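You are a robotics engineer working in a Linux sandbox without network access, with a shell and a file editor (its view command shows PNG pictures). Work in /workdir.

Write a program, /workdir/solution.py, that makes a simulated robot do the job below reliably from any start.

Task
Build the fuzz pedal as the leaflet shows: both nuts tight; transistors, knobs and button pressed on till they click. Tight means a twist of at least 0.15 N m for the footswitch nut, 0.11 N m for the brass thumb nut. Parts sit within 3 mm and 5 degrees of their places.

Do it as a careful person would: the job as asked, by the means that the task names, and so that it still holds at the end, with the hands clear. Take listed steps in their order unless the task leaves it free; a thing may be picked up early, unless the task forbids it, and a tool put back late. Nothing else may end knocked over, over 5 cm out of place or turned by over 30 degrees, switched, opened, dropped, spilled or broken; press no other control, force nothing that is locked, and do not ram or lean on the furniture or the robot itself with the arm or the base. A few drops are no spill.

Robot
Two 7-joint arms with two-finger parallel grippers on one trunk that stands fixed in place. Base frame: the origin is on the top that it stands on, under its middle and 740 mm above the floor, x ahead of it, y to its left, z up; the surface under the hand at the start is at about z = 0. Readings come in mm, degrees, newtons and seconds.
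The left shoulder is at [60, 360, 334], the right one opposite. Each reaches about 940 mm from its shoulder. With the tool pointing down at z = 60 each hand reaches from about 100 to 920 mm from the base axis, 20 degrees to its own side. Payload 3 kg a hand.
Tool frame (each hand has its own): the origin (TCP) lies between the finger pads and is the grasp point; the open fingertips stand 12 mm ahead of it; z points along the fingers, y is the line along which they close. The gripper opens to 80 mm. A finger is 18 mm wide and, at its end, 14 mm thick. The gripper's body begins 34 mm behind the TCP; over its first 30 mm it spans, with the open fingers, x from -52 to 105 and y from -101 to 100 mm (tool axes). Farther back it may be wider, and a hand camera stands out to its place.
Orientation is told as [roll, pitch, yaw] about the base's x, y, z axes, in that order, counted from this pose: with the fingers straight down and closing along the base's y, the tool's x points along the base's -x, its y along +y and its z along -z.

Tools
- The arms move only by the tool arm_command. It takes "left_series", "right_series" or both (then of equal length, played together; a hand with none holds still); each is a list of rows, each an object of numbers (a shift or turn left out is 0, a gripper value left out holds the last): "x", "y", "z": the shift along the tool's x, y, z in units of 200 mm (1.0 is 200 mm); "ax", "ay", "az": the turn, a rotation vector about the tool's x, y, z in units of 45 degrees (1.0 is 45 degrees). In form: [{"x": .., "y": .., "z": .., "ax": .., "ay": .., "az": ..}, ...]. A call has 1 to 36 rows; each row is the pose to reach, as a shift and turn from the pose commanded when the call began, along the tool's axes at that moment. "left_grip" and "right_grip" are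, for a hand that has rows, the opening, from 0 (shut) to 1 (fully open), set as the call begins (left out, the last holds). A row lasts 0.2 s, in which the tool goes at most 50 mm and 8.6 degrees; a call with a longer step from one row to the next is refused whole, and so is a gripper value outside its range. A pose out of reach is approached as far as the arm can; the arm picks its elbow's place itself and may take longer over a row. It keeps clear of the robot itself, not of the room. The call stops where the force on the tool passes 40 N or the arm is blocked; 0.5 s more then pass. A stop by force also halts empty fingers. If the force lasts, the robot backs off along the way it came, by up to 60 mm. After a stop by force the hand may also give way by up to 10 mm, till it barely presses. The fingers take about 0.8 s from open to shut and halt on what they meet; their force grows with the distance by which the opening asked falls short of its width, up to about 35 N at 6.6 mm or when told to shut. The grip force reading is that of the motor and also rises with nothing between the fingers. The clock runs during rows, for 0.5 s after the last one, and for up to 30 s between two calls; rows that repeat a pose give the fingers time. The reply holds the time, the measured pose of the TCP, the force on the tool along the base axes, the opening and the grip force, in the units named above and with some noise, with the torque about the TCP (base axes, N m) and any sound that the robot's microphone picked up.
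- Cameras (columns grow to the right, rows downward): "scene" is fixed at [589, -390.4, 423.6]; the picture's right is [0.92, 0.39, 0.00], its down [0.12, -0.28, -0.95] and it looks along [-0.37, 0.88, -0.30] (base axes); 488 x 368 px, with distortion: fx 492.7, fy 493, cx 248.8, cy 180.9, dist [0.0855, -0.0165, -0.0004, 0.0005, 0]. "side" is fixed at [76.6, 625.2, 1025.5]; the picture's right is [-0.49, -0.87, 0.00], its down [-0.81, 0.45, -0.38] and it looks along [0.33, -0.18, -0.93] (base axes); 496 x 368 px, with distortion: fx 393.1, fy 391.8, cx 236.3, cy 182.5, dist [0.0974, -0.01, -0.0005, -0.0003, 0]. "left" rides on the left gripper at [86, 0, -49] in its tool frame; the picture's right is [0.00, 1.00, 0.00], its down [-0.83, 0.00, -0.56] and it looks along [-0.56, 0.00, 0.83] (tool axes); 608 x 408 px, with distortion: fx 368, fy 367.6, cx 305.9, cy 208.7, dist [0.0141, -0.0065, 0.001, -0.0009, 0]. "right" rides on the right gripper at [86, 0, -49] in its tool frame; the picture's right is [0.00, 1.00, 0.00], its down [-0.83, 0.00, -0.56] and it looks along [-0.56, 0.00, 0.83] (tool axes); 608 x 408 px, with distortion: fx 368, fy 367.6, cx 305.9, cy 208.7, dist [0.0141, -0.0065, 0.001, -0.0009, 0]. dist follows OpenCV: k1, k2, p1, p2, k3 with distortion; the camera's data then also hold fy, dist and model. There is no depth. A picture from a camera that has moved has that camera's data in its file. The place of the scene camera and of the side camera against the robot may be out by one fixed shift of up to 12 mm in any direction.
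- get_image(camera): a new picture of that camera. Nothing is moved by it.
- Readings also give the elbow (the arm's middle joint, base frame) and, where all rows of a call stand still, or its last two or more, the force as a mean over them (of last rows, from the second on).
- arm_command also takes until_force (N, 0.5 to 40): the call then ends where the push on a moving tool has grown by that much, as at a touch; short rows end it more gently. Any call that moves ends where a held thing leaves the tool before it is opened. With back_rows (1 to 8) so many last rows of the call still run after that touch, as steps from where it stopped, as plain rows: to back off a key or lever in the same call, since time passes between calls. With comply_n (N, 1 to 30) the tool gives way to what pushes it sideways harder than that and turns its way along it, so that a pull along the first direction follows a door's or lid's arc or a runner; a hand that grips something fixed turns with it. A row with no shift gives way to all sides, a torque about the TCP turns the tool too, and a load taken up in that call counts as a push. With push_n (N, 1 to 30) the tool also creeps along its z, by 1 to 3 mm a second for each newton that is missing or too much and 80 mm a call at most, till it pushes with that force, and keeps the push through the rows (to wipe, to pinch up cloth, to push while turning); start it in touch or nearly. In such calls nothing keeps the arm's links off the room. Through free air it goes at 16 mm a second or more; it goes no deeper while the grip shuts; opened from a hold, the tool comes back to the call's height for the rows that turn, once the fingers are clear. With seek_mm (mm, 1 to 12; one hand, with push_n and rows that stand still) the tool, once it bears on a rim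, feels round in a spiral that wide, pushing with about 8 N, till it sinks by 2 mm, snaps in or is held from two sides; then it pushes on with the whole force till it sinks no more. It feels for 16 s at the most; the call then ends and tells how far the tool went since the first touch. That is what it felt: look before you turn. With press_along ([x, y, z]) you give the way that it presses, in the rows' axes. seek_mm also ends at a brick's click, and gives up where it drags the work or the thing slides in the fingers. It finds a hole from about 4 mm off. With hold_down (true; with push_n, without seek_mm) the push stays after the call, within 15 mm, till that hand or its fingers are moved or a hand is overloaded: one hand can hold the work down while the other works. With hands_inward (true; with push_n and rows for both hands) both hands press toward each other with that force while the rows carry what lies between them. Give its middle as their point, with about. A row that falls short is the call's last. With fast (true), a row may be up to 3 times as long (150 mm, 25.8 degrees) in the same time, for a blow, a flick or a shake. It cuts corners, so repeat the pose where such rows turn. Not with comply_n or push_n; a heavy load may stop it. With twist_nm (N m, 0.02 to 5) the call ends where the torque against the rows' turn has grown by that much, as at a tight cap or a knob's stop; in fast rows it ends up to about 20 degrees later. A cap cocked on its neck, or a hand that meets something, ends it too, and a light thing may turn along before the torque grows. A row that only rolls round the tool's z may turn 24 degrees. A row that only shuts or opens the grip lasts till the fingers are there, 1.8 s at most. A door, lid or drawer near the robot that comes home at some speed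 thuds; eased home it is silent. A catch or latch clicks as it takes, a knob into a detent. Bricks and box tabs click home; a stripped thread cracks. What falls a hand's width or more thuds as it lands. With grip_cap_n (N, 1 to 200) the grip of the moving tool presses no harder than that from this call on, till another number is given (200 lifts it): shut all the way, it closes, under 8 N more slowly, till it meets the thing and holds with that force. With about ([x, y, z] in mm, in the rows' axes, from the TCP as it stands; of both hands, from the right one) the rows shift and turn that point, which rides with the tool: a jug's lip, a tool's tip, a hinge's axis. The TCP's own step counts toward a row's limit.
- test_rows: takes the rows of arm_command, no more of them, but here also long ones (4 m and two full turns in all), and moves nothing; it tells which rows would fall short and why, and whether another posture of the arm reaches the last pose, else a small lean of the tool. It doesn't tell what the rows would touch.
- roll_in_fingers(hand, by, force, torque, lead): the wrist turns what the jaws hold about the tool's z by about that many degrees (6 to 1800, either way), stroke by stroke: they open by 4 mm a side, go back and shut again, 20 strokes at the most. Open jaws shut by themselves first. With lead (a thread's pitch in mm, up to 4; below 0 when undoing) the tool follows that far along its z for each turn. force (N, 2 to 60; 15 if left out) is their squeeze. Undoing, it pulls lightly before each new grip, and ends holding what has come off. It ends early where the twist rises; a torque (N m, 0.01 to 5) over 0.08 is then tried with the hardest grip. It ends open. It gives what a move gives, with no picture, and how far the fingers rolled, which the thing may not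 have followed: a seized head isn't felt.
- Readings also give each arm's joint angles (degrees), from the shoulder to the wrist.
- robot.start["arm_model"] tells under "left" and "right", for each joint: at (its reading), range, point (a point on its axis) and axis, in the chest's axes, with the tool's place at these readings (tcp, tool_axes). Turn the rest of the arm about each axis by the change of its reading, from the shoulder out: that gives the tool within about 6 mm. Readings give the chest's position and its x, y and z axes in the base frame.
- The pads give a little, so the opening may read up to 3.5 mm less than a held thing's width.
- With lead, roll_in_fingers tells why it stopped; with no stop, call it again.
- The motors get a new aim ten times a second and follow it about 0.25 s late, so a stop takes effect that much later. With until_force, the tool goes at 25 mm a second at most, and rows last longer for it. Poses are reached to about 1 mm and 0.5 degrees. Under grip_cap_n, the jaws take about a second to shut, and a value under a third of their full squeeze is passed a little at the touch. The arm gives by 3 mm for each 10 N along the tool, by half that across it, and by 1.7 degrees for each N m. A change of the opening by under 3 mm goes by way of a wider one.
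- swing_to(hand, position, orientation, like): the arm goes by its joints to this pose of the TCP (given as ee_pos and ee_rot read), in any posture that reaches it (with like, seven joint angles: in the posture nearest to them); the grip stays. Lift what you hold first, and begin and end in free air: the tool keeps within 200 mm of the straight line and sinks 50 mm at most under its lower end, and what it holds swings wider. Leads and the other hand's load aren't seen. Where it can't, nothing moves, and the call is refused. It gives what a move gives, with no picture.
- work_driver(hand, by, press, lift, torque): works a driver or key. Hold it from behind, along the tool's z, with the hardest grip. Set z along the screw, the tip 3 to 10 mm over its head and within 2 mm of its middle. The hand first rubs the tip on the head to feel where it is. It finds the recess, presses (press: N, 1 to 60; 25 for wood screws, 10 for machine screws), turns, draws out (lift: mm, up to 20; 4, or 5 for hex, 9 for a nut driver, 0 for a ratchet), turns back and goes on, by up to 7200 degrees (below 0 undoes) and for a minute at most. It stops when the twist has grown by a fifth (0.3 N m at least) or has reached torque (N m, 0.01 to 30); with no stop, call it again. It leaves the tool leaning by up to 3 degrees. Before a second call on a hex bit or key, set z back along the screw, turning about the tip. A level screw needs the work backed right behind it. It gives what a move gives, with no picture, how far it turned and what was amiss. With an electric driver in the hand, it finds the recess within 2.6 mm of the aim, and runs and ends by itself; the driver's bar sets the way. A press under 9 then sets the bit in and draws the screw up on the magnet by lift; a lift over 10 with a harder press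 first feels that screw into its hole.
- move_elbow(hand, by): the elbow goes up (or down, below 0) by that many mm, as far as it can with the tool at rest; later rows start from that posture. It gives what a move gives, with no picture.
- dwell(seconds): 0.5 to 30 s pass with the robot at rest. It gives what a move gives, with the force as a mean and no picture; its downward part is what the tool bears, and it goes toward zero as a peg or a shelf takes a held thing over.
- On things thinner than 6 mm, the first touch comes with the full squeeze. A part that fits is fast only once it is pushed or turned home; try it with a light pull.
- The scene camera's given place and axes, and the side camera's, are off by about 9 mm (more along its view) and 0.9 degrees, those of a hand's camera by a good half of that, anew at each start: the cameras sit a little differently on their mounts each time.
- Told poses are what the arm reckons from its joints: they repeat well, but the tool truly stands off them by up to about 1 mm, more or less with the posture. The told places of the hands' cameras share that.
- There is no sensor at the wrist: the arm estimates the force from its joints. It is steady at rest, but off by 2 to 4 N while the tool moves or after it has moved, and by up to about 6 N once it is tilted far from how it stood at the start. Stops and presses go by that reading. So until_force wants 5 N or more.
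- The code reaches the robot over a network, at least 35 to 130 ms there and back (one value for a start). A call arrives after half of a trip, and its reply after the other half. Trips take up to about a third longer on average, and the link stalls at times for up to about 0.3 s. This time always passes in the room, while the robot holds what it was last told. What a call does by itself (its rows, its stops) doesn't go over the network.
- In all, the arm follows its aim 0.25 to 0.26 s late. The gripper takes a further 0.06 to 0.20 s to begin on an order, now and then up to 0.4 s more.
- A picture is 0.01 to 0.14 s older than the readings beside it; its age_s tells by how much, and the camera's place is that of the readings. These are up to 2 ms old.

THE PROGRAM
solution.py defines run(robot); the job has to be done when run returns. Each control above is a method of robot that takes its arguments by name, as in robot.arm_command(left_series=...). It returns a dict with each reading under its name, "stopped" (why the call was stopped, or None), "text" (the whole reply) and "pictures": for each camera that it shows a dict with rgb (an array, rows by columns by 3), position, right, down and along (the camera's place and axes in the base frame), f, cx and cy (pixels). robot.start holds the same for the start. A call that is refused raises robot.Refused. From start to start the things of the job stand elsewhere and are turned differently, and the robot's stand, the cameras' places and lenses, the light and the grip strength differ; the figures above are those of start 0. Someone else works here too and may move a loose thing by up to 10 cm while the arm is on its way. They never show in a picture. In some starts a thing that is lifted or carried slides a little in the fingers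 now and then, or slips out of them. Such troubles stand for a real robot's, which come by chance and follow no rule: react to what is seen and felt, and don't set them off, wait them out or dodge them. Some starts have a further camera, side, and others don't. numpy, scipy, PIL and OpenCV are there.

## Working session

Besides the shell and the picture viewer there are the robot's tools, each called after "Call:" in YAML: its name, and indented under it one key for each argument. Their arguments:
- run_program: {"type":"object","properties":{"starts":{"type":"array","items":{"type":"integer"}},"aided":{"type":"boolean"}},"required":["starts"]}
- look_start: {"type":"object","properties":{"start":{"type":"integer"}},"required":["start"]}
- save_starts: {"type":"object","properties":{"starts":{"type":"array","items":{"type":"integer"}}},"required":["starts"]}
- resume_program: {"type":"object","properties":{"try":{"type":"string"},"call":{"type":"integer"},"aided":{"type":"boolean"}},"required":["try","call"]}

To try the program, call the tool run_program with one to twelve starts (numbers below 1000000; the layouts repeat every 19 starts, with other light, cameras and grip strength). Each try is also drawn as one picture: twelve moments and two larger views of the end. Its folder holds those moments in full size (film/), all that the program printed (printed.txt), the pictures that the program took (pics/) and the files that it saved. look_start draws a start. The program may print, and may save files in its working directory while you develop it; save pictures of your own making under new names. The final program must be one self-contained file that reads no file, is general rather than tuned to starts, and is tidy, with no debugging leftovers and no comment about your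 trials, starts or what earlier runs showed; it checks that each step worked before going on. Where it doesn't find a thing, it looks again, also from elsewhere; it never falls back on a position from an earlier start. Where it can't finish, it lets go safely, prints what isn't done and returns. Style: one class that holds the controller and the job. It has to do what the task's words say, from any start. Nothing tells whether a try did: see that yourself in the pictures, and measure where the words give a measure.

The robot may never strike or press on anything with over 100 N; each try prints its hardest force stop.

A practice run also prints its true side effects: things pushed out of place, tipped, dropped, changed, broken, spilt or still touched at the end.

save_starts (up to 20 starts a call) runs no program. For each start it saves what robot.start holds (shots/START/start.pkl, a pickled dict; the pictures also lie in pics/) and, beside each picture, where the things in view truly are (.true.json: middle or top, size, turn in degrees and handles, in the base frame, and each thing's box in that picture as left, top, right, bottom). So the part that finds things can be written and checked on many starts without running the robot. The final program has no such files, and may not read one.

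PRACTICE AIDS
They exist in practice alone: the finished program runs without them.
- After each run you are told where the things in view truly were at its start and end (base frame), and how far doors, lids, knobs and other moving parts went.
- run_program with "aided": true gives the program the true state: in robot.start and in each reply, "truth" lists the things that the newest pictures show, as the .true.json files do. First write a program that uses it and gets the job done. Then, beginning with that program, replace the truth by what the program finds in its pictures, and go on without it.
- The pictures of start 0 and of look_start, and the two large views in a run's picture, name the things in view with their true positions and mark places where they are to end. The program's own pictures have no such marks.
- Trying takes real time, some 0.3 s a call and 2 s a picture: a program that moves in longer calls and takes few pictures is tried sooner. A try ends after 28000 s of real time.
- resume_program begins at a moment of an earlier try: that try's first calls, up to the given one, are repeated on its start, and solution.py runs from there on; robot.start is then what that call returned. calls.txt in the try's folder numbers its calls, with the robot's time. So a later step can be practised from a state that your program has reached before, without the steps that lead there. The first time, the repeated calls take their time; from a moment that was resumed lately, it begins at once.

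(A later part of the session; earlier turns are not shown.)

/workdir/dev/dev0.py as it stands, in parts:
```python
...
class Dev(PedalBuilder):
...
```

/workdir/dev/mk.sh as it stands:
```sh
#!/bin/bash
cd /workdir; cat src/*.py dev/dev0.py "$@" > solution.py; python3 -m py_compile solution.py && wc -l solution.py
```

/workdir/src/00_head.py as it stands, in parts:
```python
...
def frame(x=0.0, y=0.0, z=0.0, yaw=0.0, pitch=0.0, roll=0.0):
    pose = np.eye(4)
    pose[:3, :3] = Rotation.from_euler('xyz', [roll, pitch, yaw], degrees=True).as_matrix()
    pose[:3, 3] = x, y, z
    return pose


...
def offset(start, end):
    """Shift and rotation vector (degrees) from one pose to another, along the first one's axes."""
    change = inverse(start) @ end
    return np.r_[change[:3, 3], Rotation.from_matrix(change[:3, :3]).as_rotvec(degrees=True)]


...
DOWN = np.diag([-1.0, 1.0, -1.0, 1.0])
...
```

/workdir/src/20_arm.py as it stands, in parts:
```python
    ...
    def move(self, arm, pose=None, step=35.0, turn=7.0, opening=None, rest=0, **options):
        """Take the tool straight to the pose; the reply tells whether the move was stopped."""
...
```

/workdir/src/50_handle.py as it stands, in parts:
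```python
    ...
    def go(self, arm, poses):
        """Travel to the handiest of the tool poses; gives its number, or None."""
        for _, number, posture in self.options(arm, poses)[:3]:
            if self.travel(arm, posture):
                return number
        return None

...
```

View /workdir/pics/s.png

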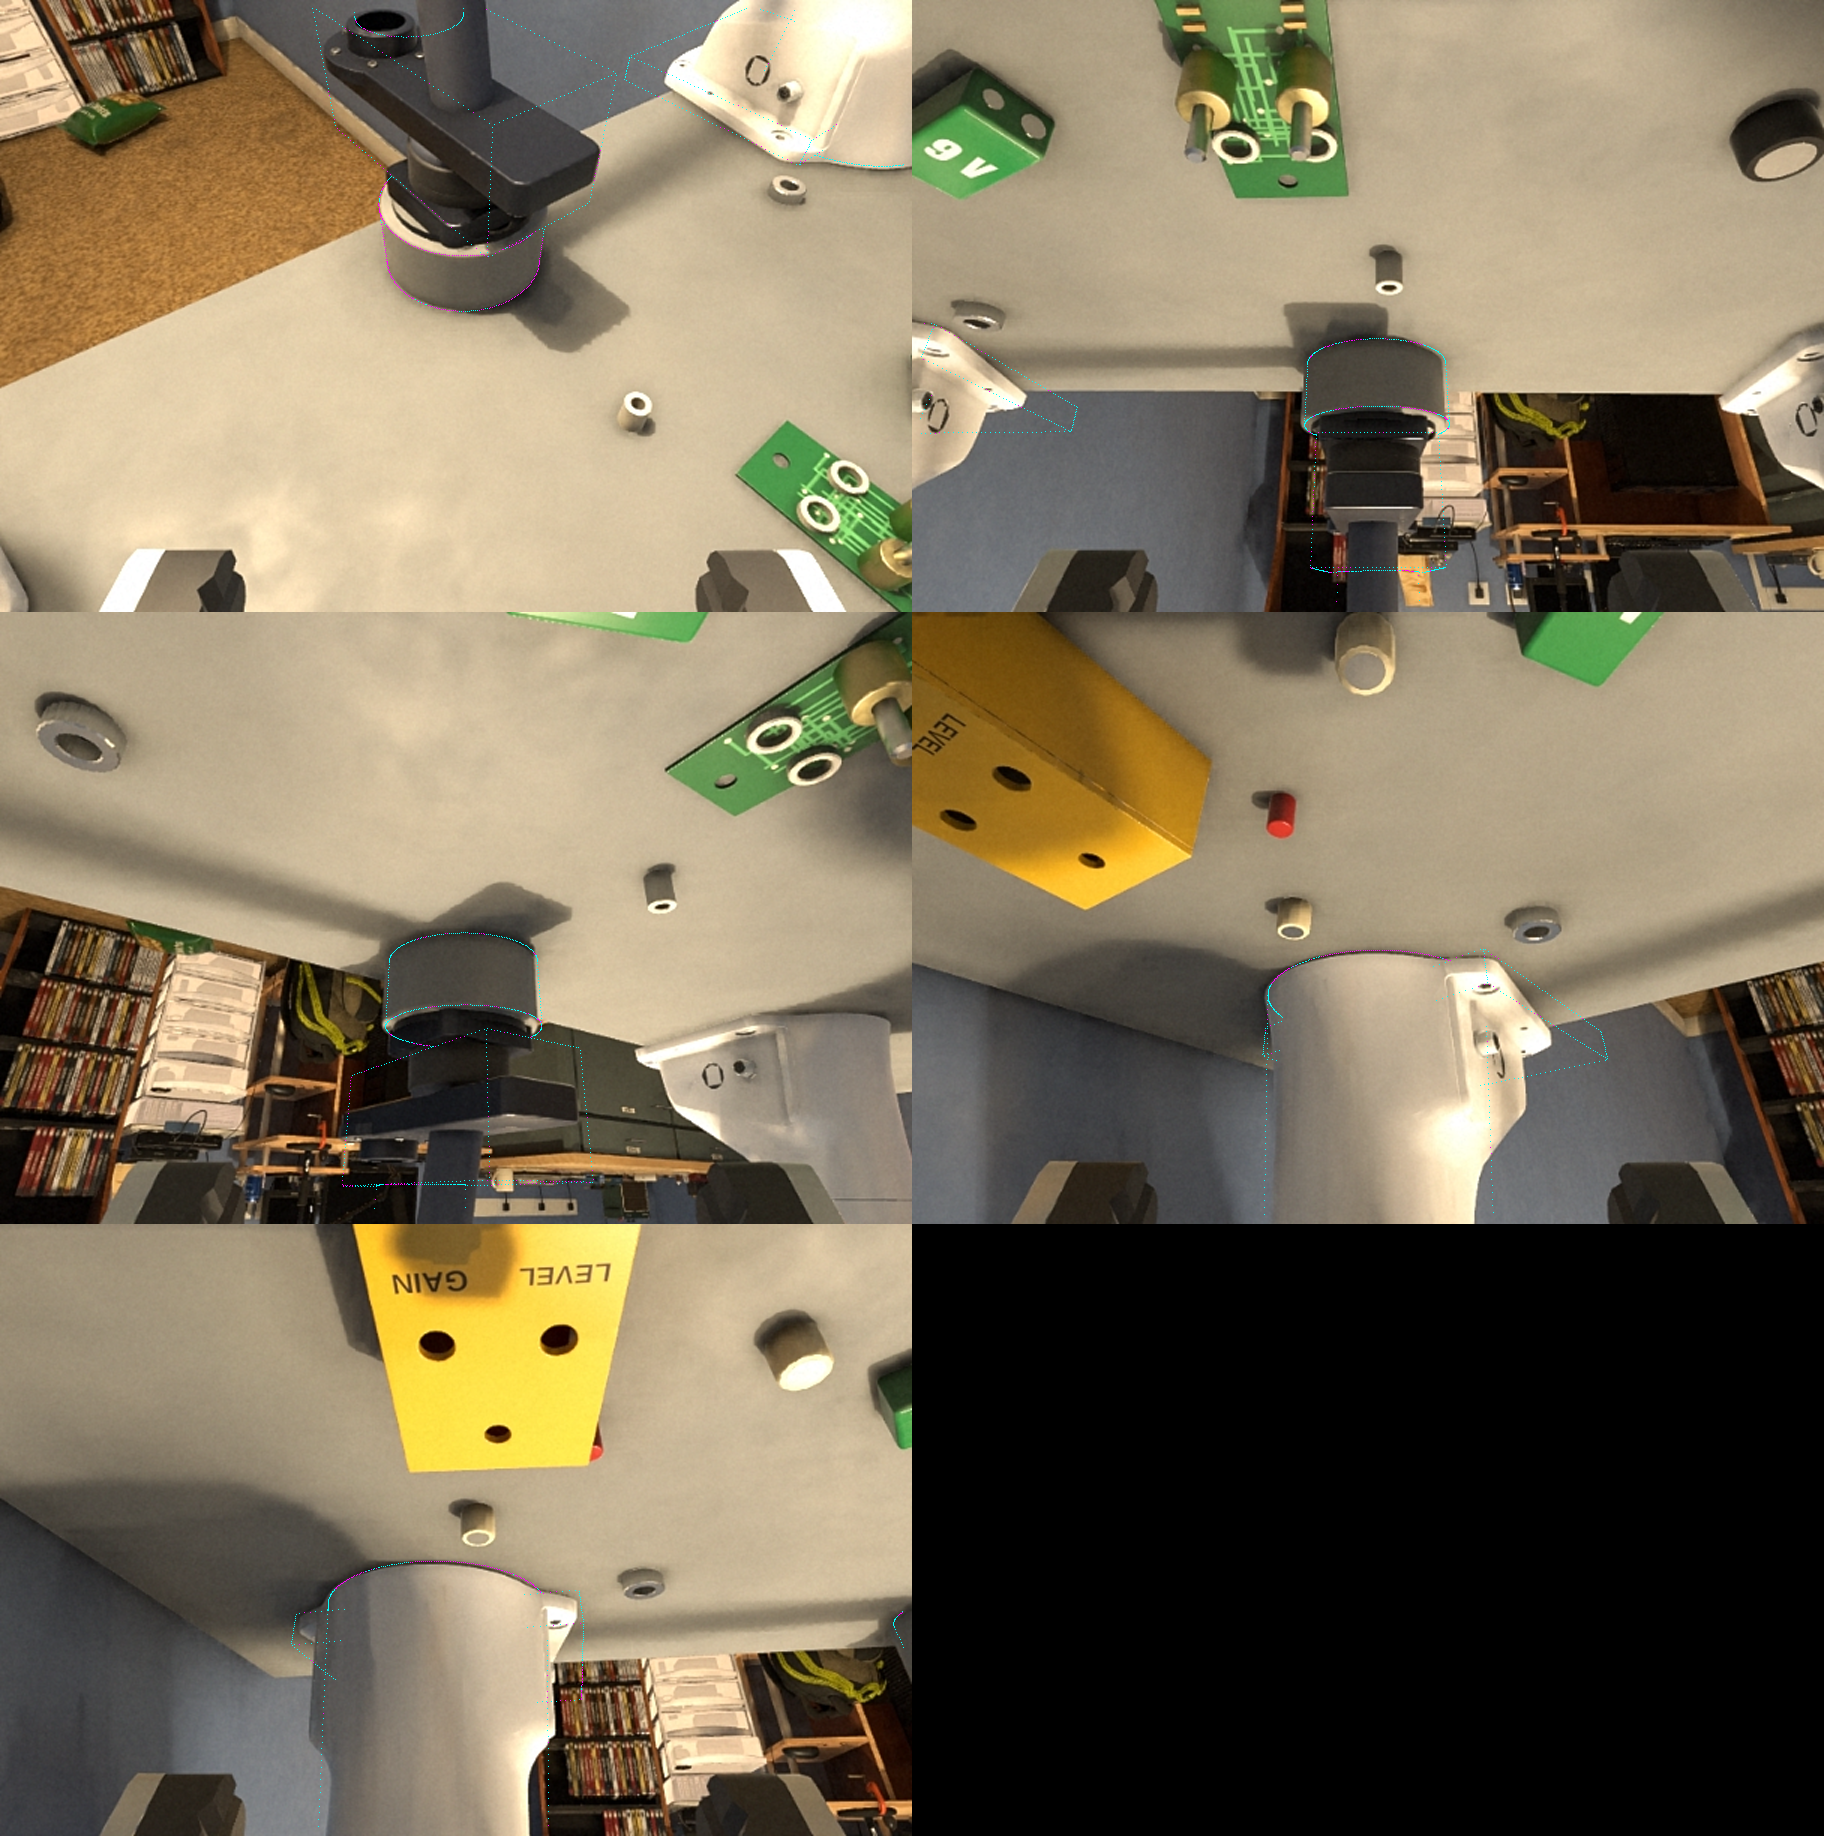

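```bash
cd /workdir; cat > dev/e8.py <<'EOF'
import re
def run(robot):
    b=Dev(robot); L,R=b.arms; t0=time.time()
    b.leaflet=frame(516,176,0,1)
    def scan(arm,c,az,tilt,z,lo=70,hi=170,yaw=0):
        P=lambda d: frame(*c,z,az)@frame(d,0,0,yaw+(180 if tilt<=0 else 0))@DOWN@frame(pitch=tilt if tilt<=0 else tilt)
        def ok(d):
            ch=offset(arm.aim,P(d)); t=robot.test_rows(**{arm.name+'_series':[dict(zip(('x','y','z','ax','ay','az'),map(float,ch/np.repeat([200,45],3))))]})['text']
            return 'every row' in t or 'no clear posture' not in t, t
        r,t=ok(hi); why=''
        if not r: print(arm.name,c,az,tilt,z,'--',t[36:90]); return
        for k in range(6):
            m=(lo+hi)/2; r,t=ok(m)
            if r: hi=m
            else: lo=m; why=t
        print(arm.name,c,az,tilt,z,yaw,round(hi),P(hi)[:3,2],P(hi)[:3,0],why[36:90])
    b.go(R,[frame(300,100,150,0)@DOWN])
    for tilt in (-35,-45,35,45,55,65,80): scan(R,(60,360),-60,tilt,17)
    for tilt in (0,-15,-30,30,50): scan(R,(0,0),55,tilt,17,30)
    for tilt in (0,-30,50): scan(R,(0,0),0,tilt,17,30)
    b.move(R,opening=25)
    for tilt in (-35,55,65,80): scan(R,(60,360),-60,tilt,17)
    b.go(L,[frame(350,300,150,0)@DOWN]); b.move(L,opening=25)
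    for az in (-30,45):
        for tilt in (0,-25,-35,-45,45,55,65): scan(L,(60,360),az,tilt,17,hi=220)
    for tilt in (0,-15,-30,30,50): scan(L,(0,0),55,tilt,17,30)
EOF
dev/mk.sh dev/e8.py
```

```text
920 solution.py
```

Call:
run_program:
  starts: [7]
  aided: true

```text
start 7: the program ran to its end; ended at 25 s after 250 calls; force stops 0; side effects: none; picture: runs/015_start7/film.png
truly, at the start (base frame, mm): pedal base middle [396.0, 163.0, 29.0], turned -75.0 degrees; pedal battery middle [237.0, 137.0, 9.0], turned -152.0 degrees; fuzz circuit board middle [250.0, 36.0, 18.0], turned -88.0 degrees; spacer middle [337.0, -62.0, 9.0], turned -91.0 degrees; spacer middle [150.0, -6.0, 9.0], turned 130.0 degrees; footswitch middle [455.0, 50.0, 25.0], turned 74.0 degrees; pedal cover middle [347.0, 288.0, 22.0], turned 84.0 degrees; transistor middle [229.0, 264.0, 8.0], turned -97.0 degrees; pedal knob middle [258.0, 198.0, 8.0], turned 38.0 degrees; transistor middle [330.0, 28.0, 8.0], turned -139.0 degrees; pedal knob middle [175.0, 314.0, 8.0], turned -80.0 degrees; footswitch nut middle [89.0, 228.0, 5.0], turned 80.0 degrees; brass thumb nut middle [372.0, 363.0, 6.0], turned -13.0 degrees; footswitch button middle [436.0, 357.0, 6.0], turned 138.0 degrees; pedal leaflet middle [613.0, 176.0, 133.0], turned -89.0 degrees; switch tip middle [436.0, -135.0, 9.0], turned -90.0 degrees
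truly, at the end (base frame, mm): pedal base middle [396.0, 163.0, 29.0], turned -75.0 degrees; pedal battery middle [237.0, 137.0, 9.0], turned -152.0 degrees; fuzz circuit board middle [250.0, 36.0, 18.0], turned -88.0 degrees; spacer middle [337.0, -62.0, 9.0], turned -91.0 degrees; spacer middle [150.0, -6.0, 9.0], turned 130.0 degrees; footswitch middle [455.0, 50.0, 25.0], turned 74.0 degrees; pedal cover middle [347.0, 288.0, 22.0], turned 84.0 degrees; transistor middle [229.0, 264.0, 8.0], turned -97.0 degrees; pedal knob middle [258.0, 198.0, 8.0], turned 38.0 degrees; transistor middle [330.0, 28.0, 8.0], turned -139.0 degrees; pedal knob middle [175.0, 314.0, 8.0], turned -80.0 degrees; footswitch nut middle [89.0, 228.0, 5.0], turned 80.0 degrees; brass thumb nut middle [372.0, 363.0, 6.0], turned -13.0 degrees; footswitch button middle [436.0, 357.0, 6.0], turned 138.0 degrees; pedal leaflet middle [613.0, 176.0, 133.0], turned -89.0 degrees
360) -60 65 17 0 101 [-0.45  0.78 -0.42] [-0.21  0.37  0.91] row 1: the arm would meet the robot's body; short by 3
right (60, 360) -60 80 17 0 79 [-0.49  0.85 -0.17] [-0.09  0.15  0.98] row 1: the arm would meet the robot's body; short by 4
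left (60, 360) -30 0 17 0 157 [ 0.  0. -1.] [ 0.87 -0.5   0.  ] ow 1: the arm would meet the robot's body; short by 15
left (60, 360) -30 -25 17 0 133 [-0.37  0.21 -0.91] [ 0.78 -0.45 -0.42] ow 1: the arm would meet the robot's body; short by 15
left (60, 360) -30 -35 17 0 122 [-0.5   0.29 -0.82] [ 0.71 -0.41 -0.57] ow 1: joint 7 at its end (1 is at the shoulder); short
left (60, 360) -30 -45 17 0 110 [-0.61  0.35 -0.71] [ 0.61 -0.35 -0.71] ow 1: joint 2, 7 at its end (1 is at the shoulder); sh
left (60, 360) -30 45 17 0 138 [-0.61  0.35 -0.71] [-0.61  0.35  0.71] ow 1: the arm would meet the robot's body; short by 5.
left (60, 360) -30 55 17 0 119 [-0.71  0.41 -0.57] [-0.5   0.29  0.82] ow 1: the arm would meet the robot's body; short by 7.
left (60, 360) -30 65 17 0 100 [-0.78  0.45 -0.42] [-0.37  0.21  0.91] ow 1: the arm would meet the robot's body; short by 8.
left (60, 360) 45 0 17 0 150 [ 0.  0. -1.] [0.71 0.71 0.  ] ow 1: the arm would meet the robot's body; short by 23
left (60, 360) 45 -25 17 0 124 [-0.3  -0.3  -0.91] [ 0.64  0.64 -0.42] ow 1: the arm would meet the robot's body; short by 24
left (60, 360) 45 -35 17 0 115 [-0.41 -0.41 -0.82] [ 0.58  0.58 -0.57] ow 1: joint 4 at its end (1 is at the shoulder); short
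left (60, 360) 45 -45 17 0 103 [-0.5  -0.5  -0.71] [ 0.5   0.5  -0.71] ow 1: the arm would meet the robot's body; short by 25
left (60, 360) 45 45 17 0 129 [-0.5  -0.5  -0.71] [-0.5  -0.5   0.71] ow 1: the arm would meet the robot's body; short by 92
left (60, 360) 45 55 17 0 112 [-0.58 -0.58 -0.57] [-0.41 -0.41  0.82] ow 1: the arm would meet the robot's body; short by 81
left (60, 360) 45 65 17 0 93 [-0.64 -0.64 -0.42] [-0.3  -0.3   0.91] ow 1: the arm would meet the robot's body; short by 71
left (0, 0) 55 0 17 0 87 [ 0.  0. -1.] [0.57 0.82 0.  ] ow 1: joint 4 at its end (1 is at the shoulder); short
left (0, 0) 55 -15 17 0 74 [-0.15 -0.21 -0.97] [ 0.55  0.79 -0.26] ow 1: joint 4 at its end (1 is at the shoulder); short
left (0, 0) 55 -30 17 0 56 [-0.29 -0.41 -0.87] [ 0.5   0.71 -0.5 ] ow 1: joint 4 at its end (1 is at the shoulder); short
left (0, 0) 55 30 17 -- ow 1: joint 4 at its end (1 is at the shoulder); short
left (0, 0) 55 50 17 -- ow 1: joint 4 at its end (1 is at the shoulder); short
```

```bash
cd /workdir; cat runs/015_start7/printed.txt
```

```text
right (60, 360) -60 -35 17 0 122 [-0.29  0.5  -0.82] [ 0.41 -0.71 -0.57] row 1: the arm would meet the robot's body; short by 3
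right (60, 360) -60 -45 17 0 109 [-0.35  0.61 -0.71] [ 0.35 -0.61 -0.71] row 1: the arm would meet the robot's body; short by 4
right (60, 360) -60 35 17 0 154 [-0.29  0.5  -0.82] [-0.41  0.71  0.57] row 1: the arm would meet the robot's body; short by 5
right (60, 360) -60 45 17 0 137 [-0.35  0.61 -0.71] [-0.35  0.61  0.71] row 1: the arm would meet the robot's body; short by 5
right (60, 360) -60 55 17 0 120 [-0.41  0.71 -0.57] [-0.29  0.5   0.82] row 1: the arm would meet the robot's body; short by 4
right (60, 360) -60 65 17 0 101 [-0.45  0.78 -0.42] [-0.21  0.37  0.91] row 1: the arm would meet the robot's body; short by 3
right (60, 360) -60 80 17 0 75 [-0.49  0.85 -0.17] [-0.09  0.15  0.98] row 1: the arm would meet the robot's body; short by 4
right (0, 0) 55 0 17 0 87 [ 0.  0. -1.] [0.57 0.82 0.  ] row 1: the arm would meet the robot's body; short by 1
right (0, 0) 55 -15 17 0 74 [-0.15 -0.21 -0.97] [ 0.55  0.79 -0.26] row 1: the arm would meet the robot's body; short by 1
right (0, 0) 55 -30 17 -- row 1: the arm would meet the robot's body; short by 1
right (0, 0) 55 30 17 0 78 [-0.29 -0.41 -0.87] [-0.5  -0.71  0.5 ] row 1: the arm would meet the robot's body; short by 3
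right (0, 0) 55 50 17 -- row 1: the arm would meet the robot's body; short by 3
right (0, 0) 0 0 17 0 85 [ 0.  0. -1.] [ 1. -0.  0.] row 1: the arm would meet the robot's body; short by 5
right (0, 0) 0 -30 17 0 58 [-0.5   0.   -0.87] [ 0.87 -0.   -0.5 ] row 1: the arm would meet the robot's body; short by 1
right (0, 0) 0 50 17 0 39 [-0.77  0.   -0.64] [-0.64  0.    0.77] row 1: the arm would meet the robot's body; short by 1
right (60, 360) -60 -35 17 0 122 [-0.29  0.5  -0.82] [ 0.41 -0.71 -0.57] row 1: the arm would meet the robot's body; short by 3
right (60, 360) -60 55 17 0 120 [-0.41  0.71 -0.57] [-0.29  0.5   0.82] row 1: the arm would meet the robot's body; short by 4
right (60, 360) -60 65 17 0 101 [-0.45  0.78 -0.42] [-0.21  0.37  0.91] row 1: the arm would meet the robot's body; short by 3
right (60, 360) -60 80 17 0 79 [-0.49  0.85 -0.17] [-0.09  0.15  0.98] row 1: the arm would meet the robot's body; short by 4
left (60, 360) -30 0 17 0 157 [ 0.  0. -1.] [ 0.87 -0.5   0.  ] ow 1: the arm would meet the robot's body; short by 15
left (60, 360) -30 -25 17 0 133 [-0.37  0.21 -0.91] [ 0.78 -0.45 -0.42] ow 1: the arm would meet the robot's body; short by 15
left (60, 360) -30 -35 17 0 122 [-0.5   0.29 -0.82] [ 0.71 -0.41 -0.57] ow 1: joint 7 at its end (1 is at the shoulder); short
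left (60, 360) -30 -45 17 0 110 [-0.61  0.35 -0.71] [ 0.61 -0.35 -0.71] ow 1: joint 2, 7 at its end (1 is at the shoulder); sh
left (60, 360) -30 45 17 0 138 [-0.61  0.35 -0.71] [-0.61  0.35  0.71] ow 1: the arm would meet the robot's body; short by 5.
left (60, 360) -30 55 17 0 119 [-0.71  0.41 -0.57] [-0.5   0.29  0.82] ow 1: the arm would meet the robot's body; short by 7.
left (60, 360) -30 65 17 0 100 [-0.78  0.45 -0.42] [-0.37  0.21  0.91] ow 1: the arm would meet the robot's body; short by 8.
left (60, 360) 45 0 17 0 150 [ 0.  0. -1.] [0.71 0.71 0.  ] ow 1: the arm would meet the robot's body; short by 23
left (60, 360) 45 -25 17 0 124 [-0.3  -0.3  -0.91] [ 0.64  0.64 -0.42] ow 1: the arm would meet the robot's body; short by 24
left (60, 360) 45 -35 17 0 115 [-0.41 -0.41 -0.82] [ 0.58  0.58 -0.57] ow 1: joint 4 at its end (1 is at the shoulder); short
left (60, 360) 45 -45 17 0 103 [-0.5  -0.5  -0.71] [ 0.5   0.5  -0.71] ow 1: the arm would meet the robot's body; short by 25
left (60, 360) 45 45 17 0 129 [-0.5  -0.5  -0.71] [-0.5  -0.5   0.71] ow 1: the arm would meet the robot's body; short by 92
left (60, 360) 45 55 17 0 112 [-0.58 -0.58 -0.57] [-0.41 -0.41  0.82] ow 1: the arm would meet the robot's body; short by 81
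left (60, 360) 45 65 17 0 93 [-0.64 -0.64 -0.42] [-0.3  -0.3   0.91] ow 1: the arm would meet the robot's body; short by 71
left (0, 0) 55 0 17 0 87 [ 0.  0. -1.] [0.57 0.82 0.  ] ow 1: joint 4 at its end (1 is at the shoulder); short
left (0, 0) 55 -15 17 0 74 [-0.15 -0.21 -0.97] [ 0.55  0.79 -0.26] ow 1: joint 4 at its end (1 is at the shoulder); short
left (0, 0) 55 -30 17 0 56 [-0.29 -0.41 -0.87] [ 0.5   0.71 -0.5 ] ow 1: joint 4 at its end (1 is at the shoulder); short
left (0, 0) 55 30 17 -- ow 1: joint 4 at its end (1 is at the shoulder); short
left (0, 0) 55 50 17 -- ow 1: joint 4 at its end (1 is at the shoulder); short
```

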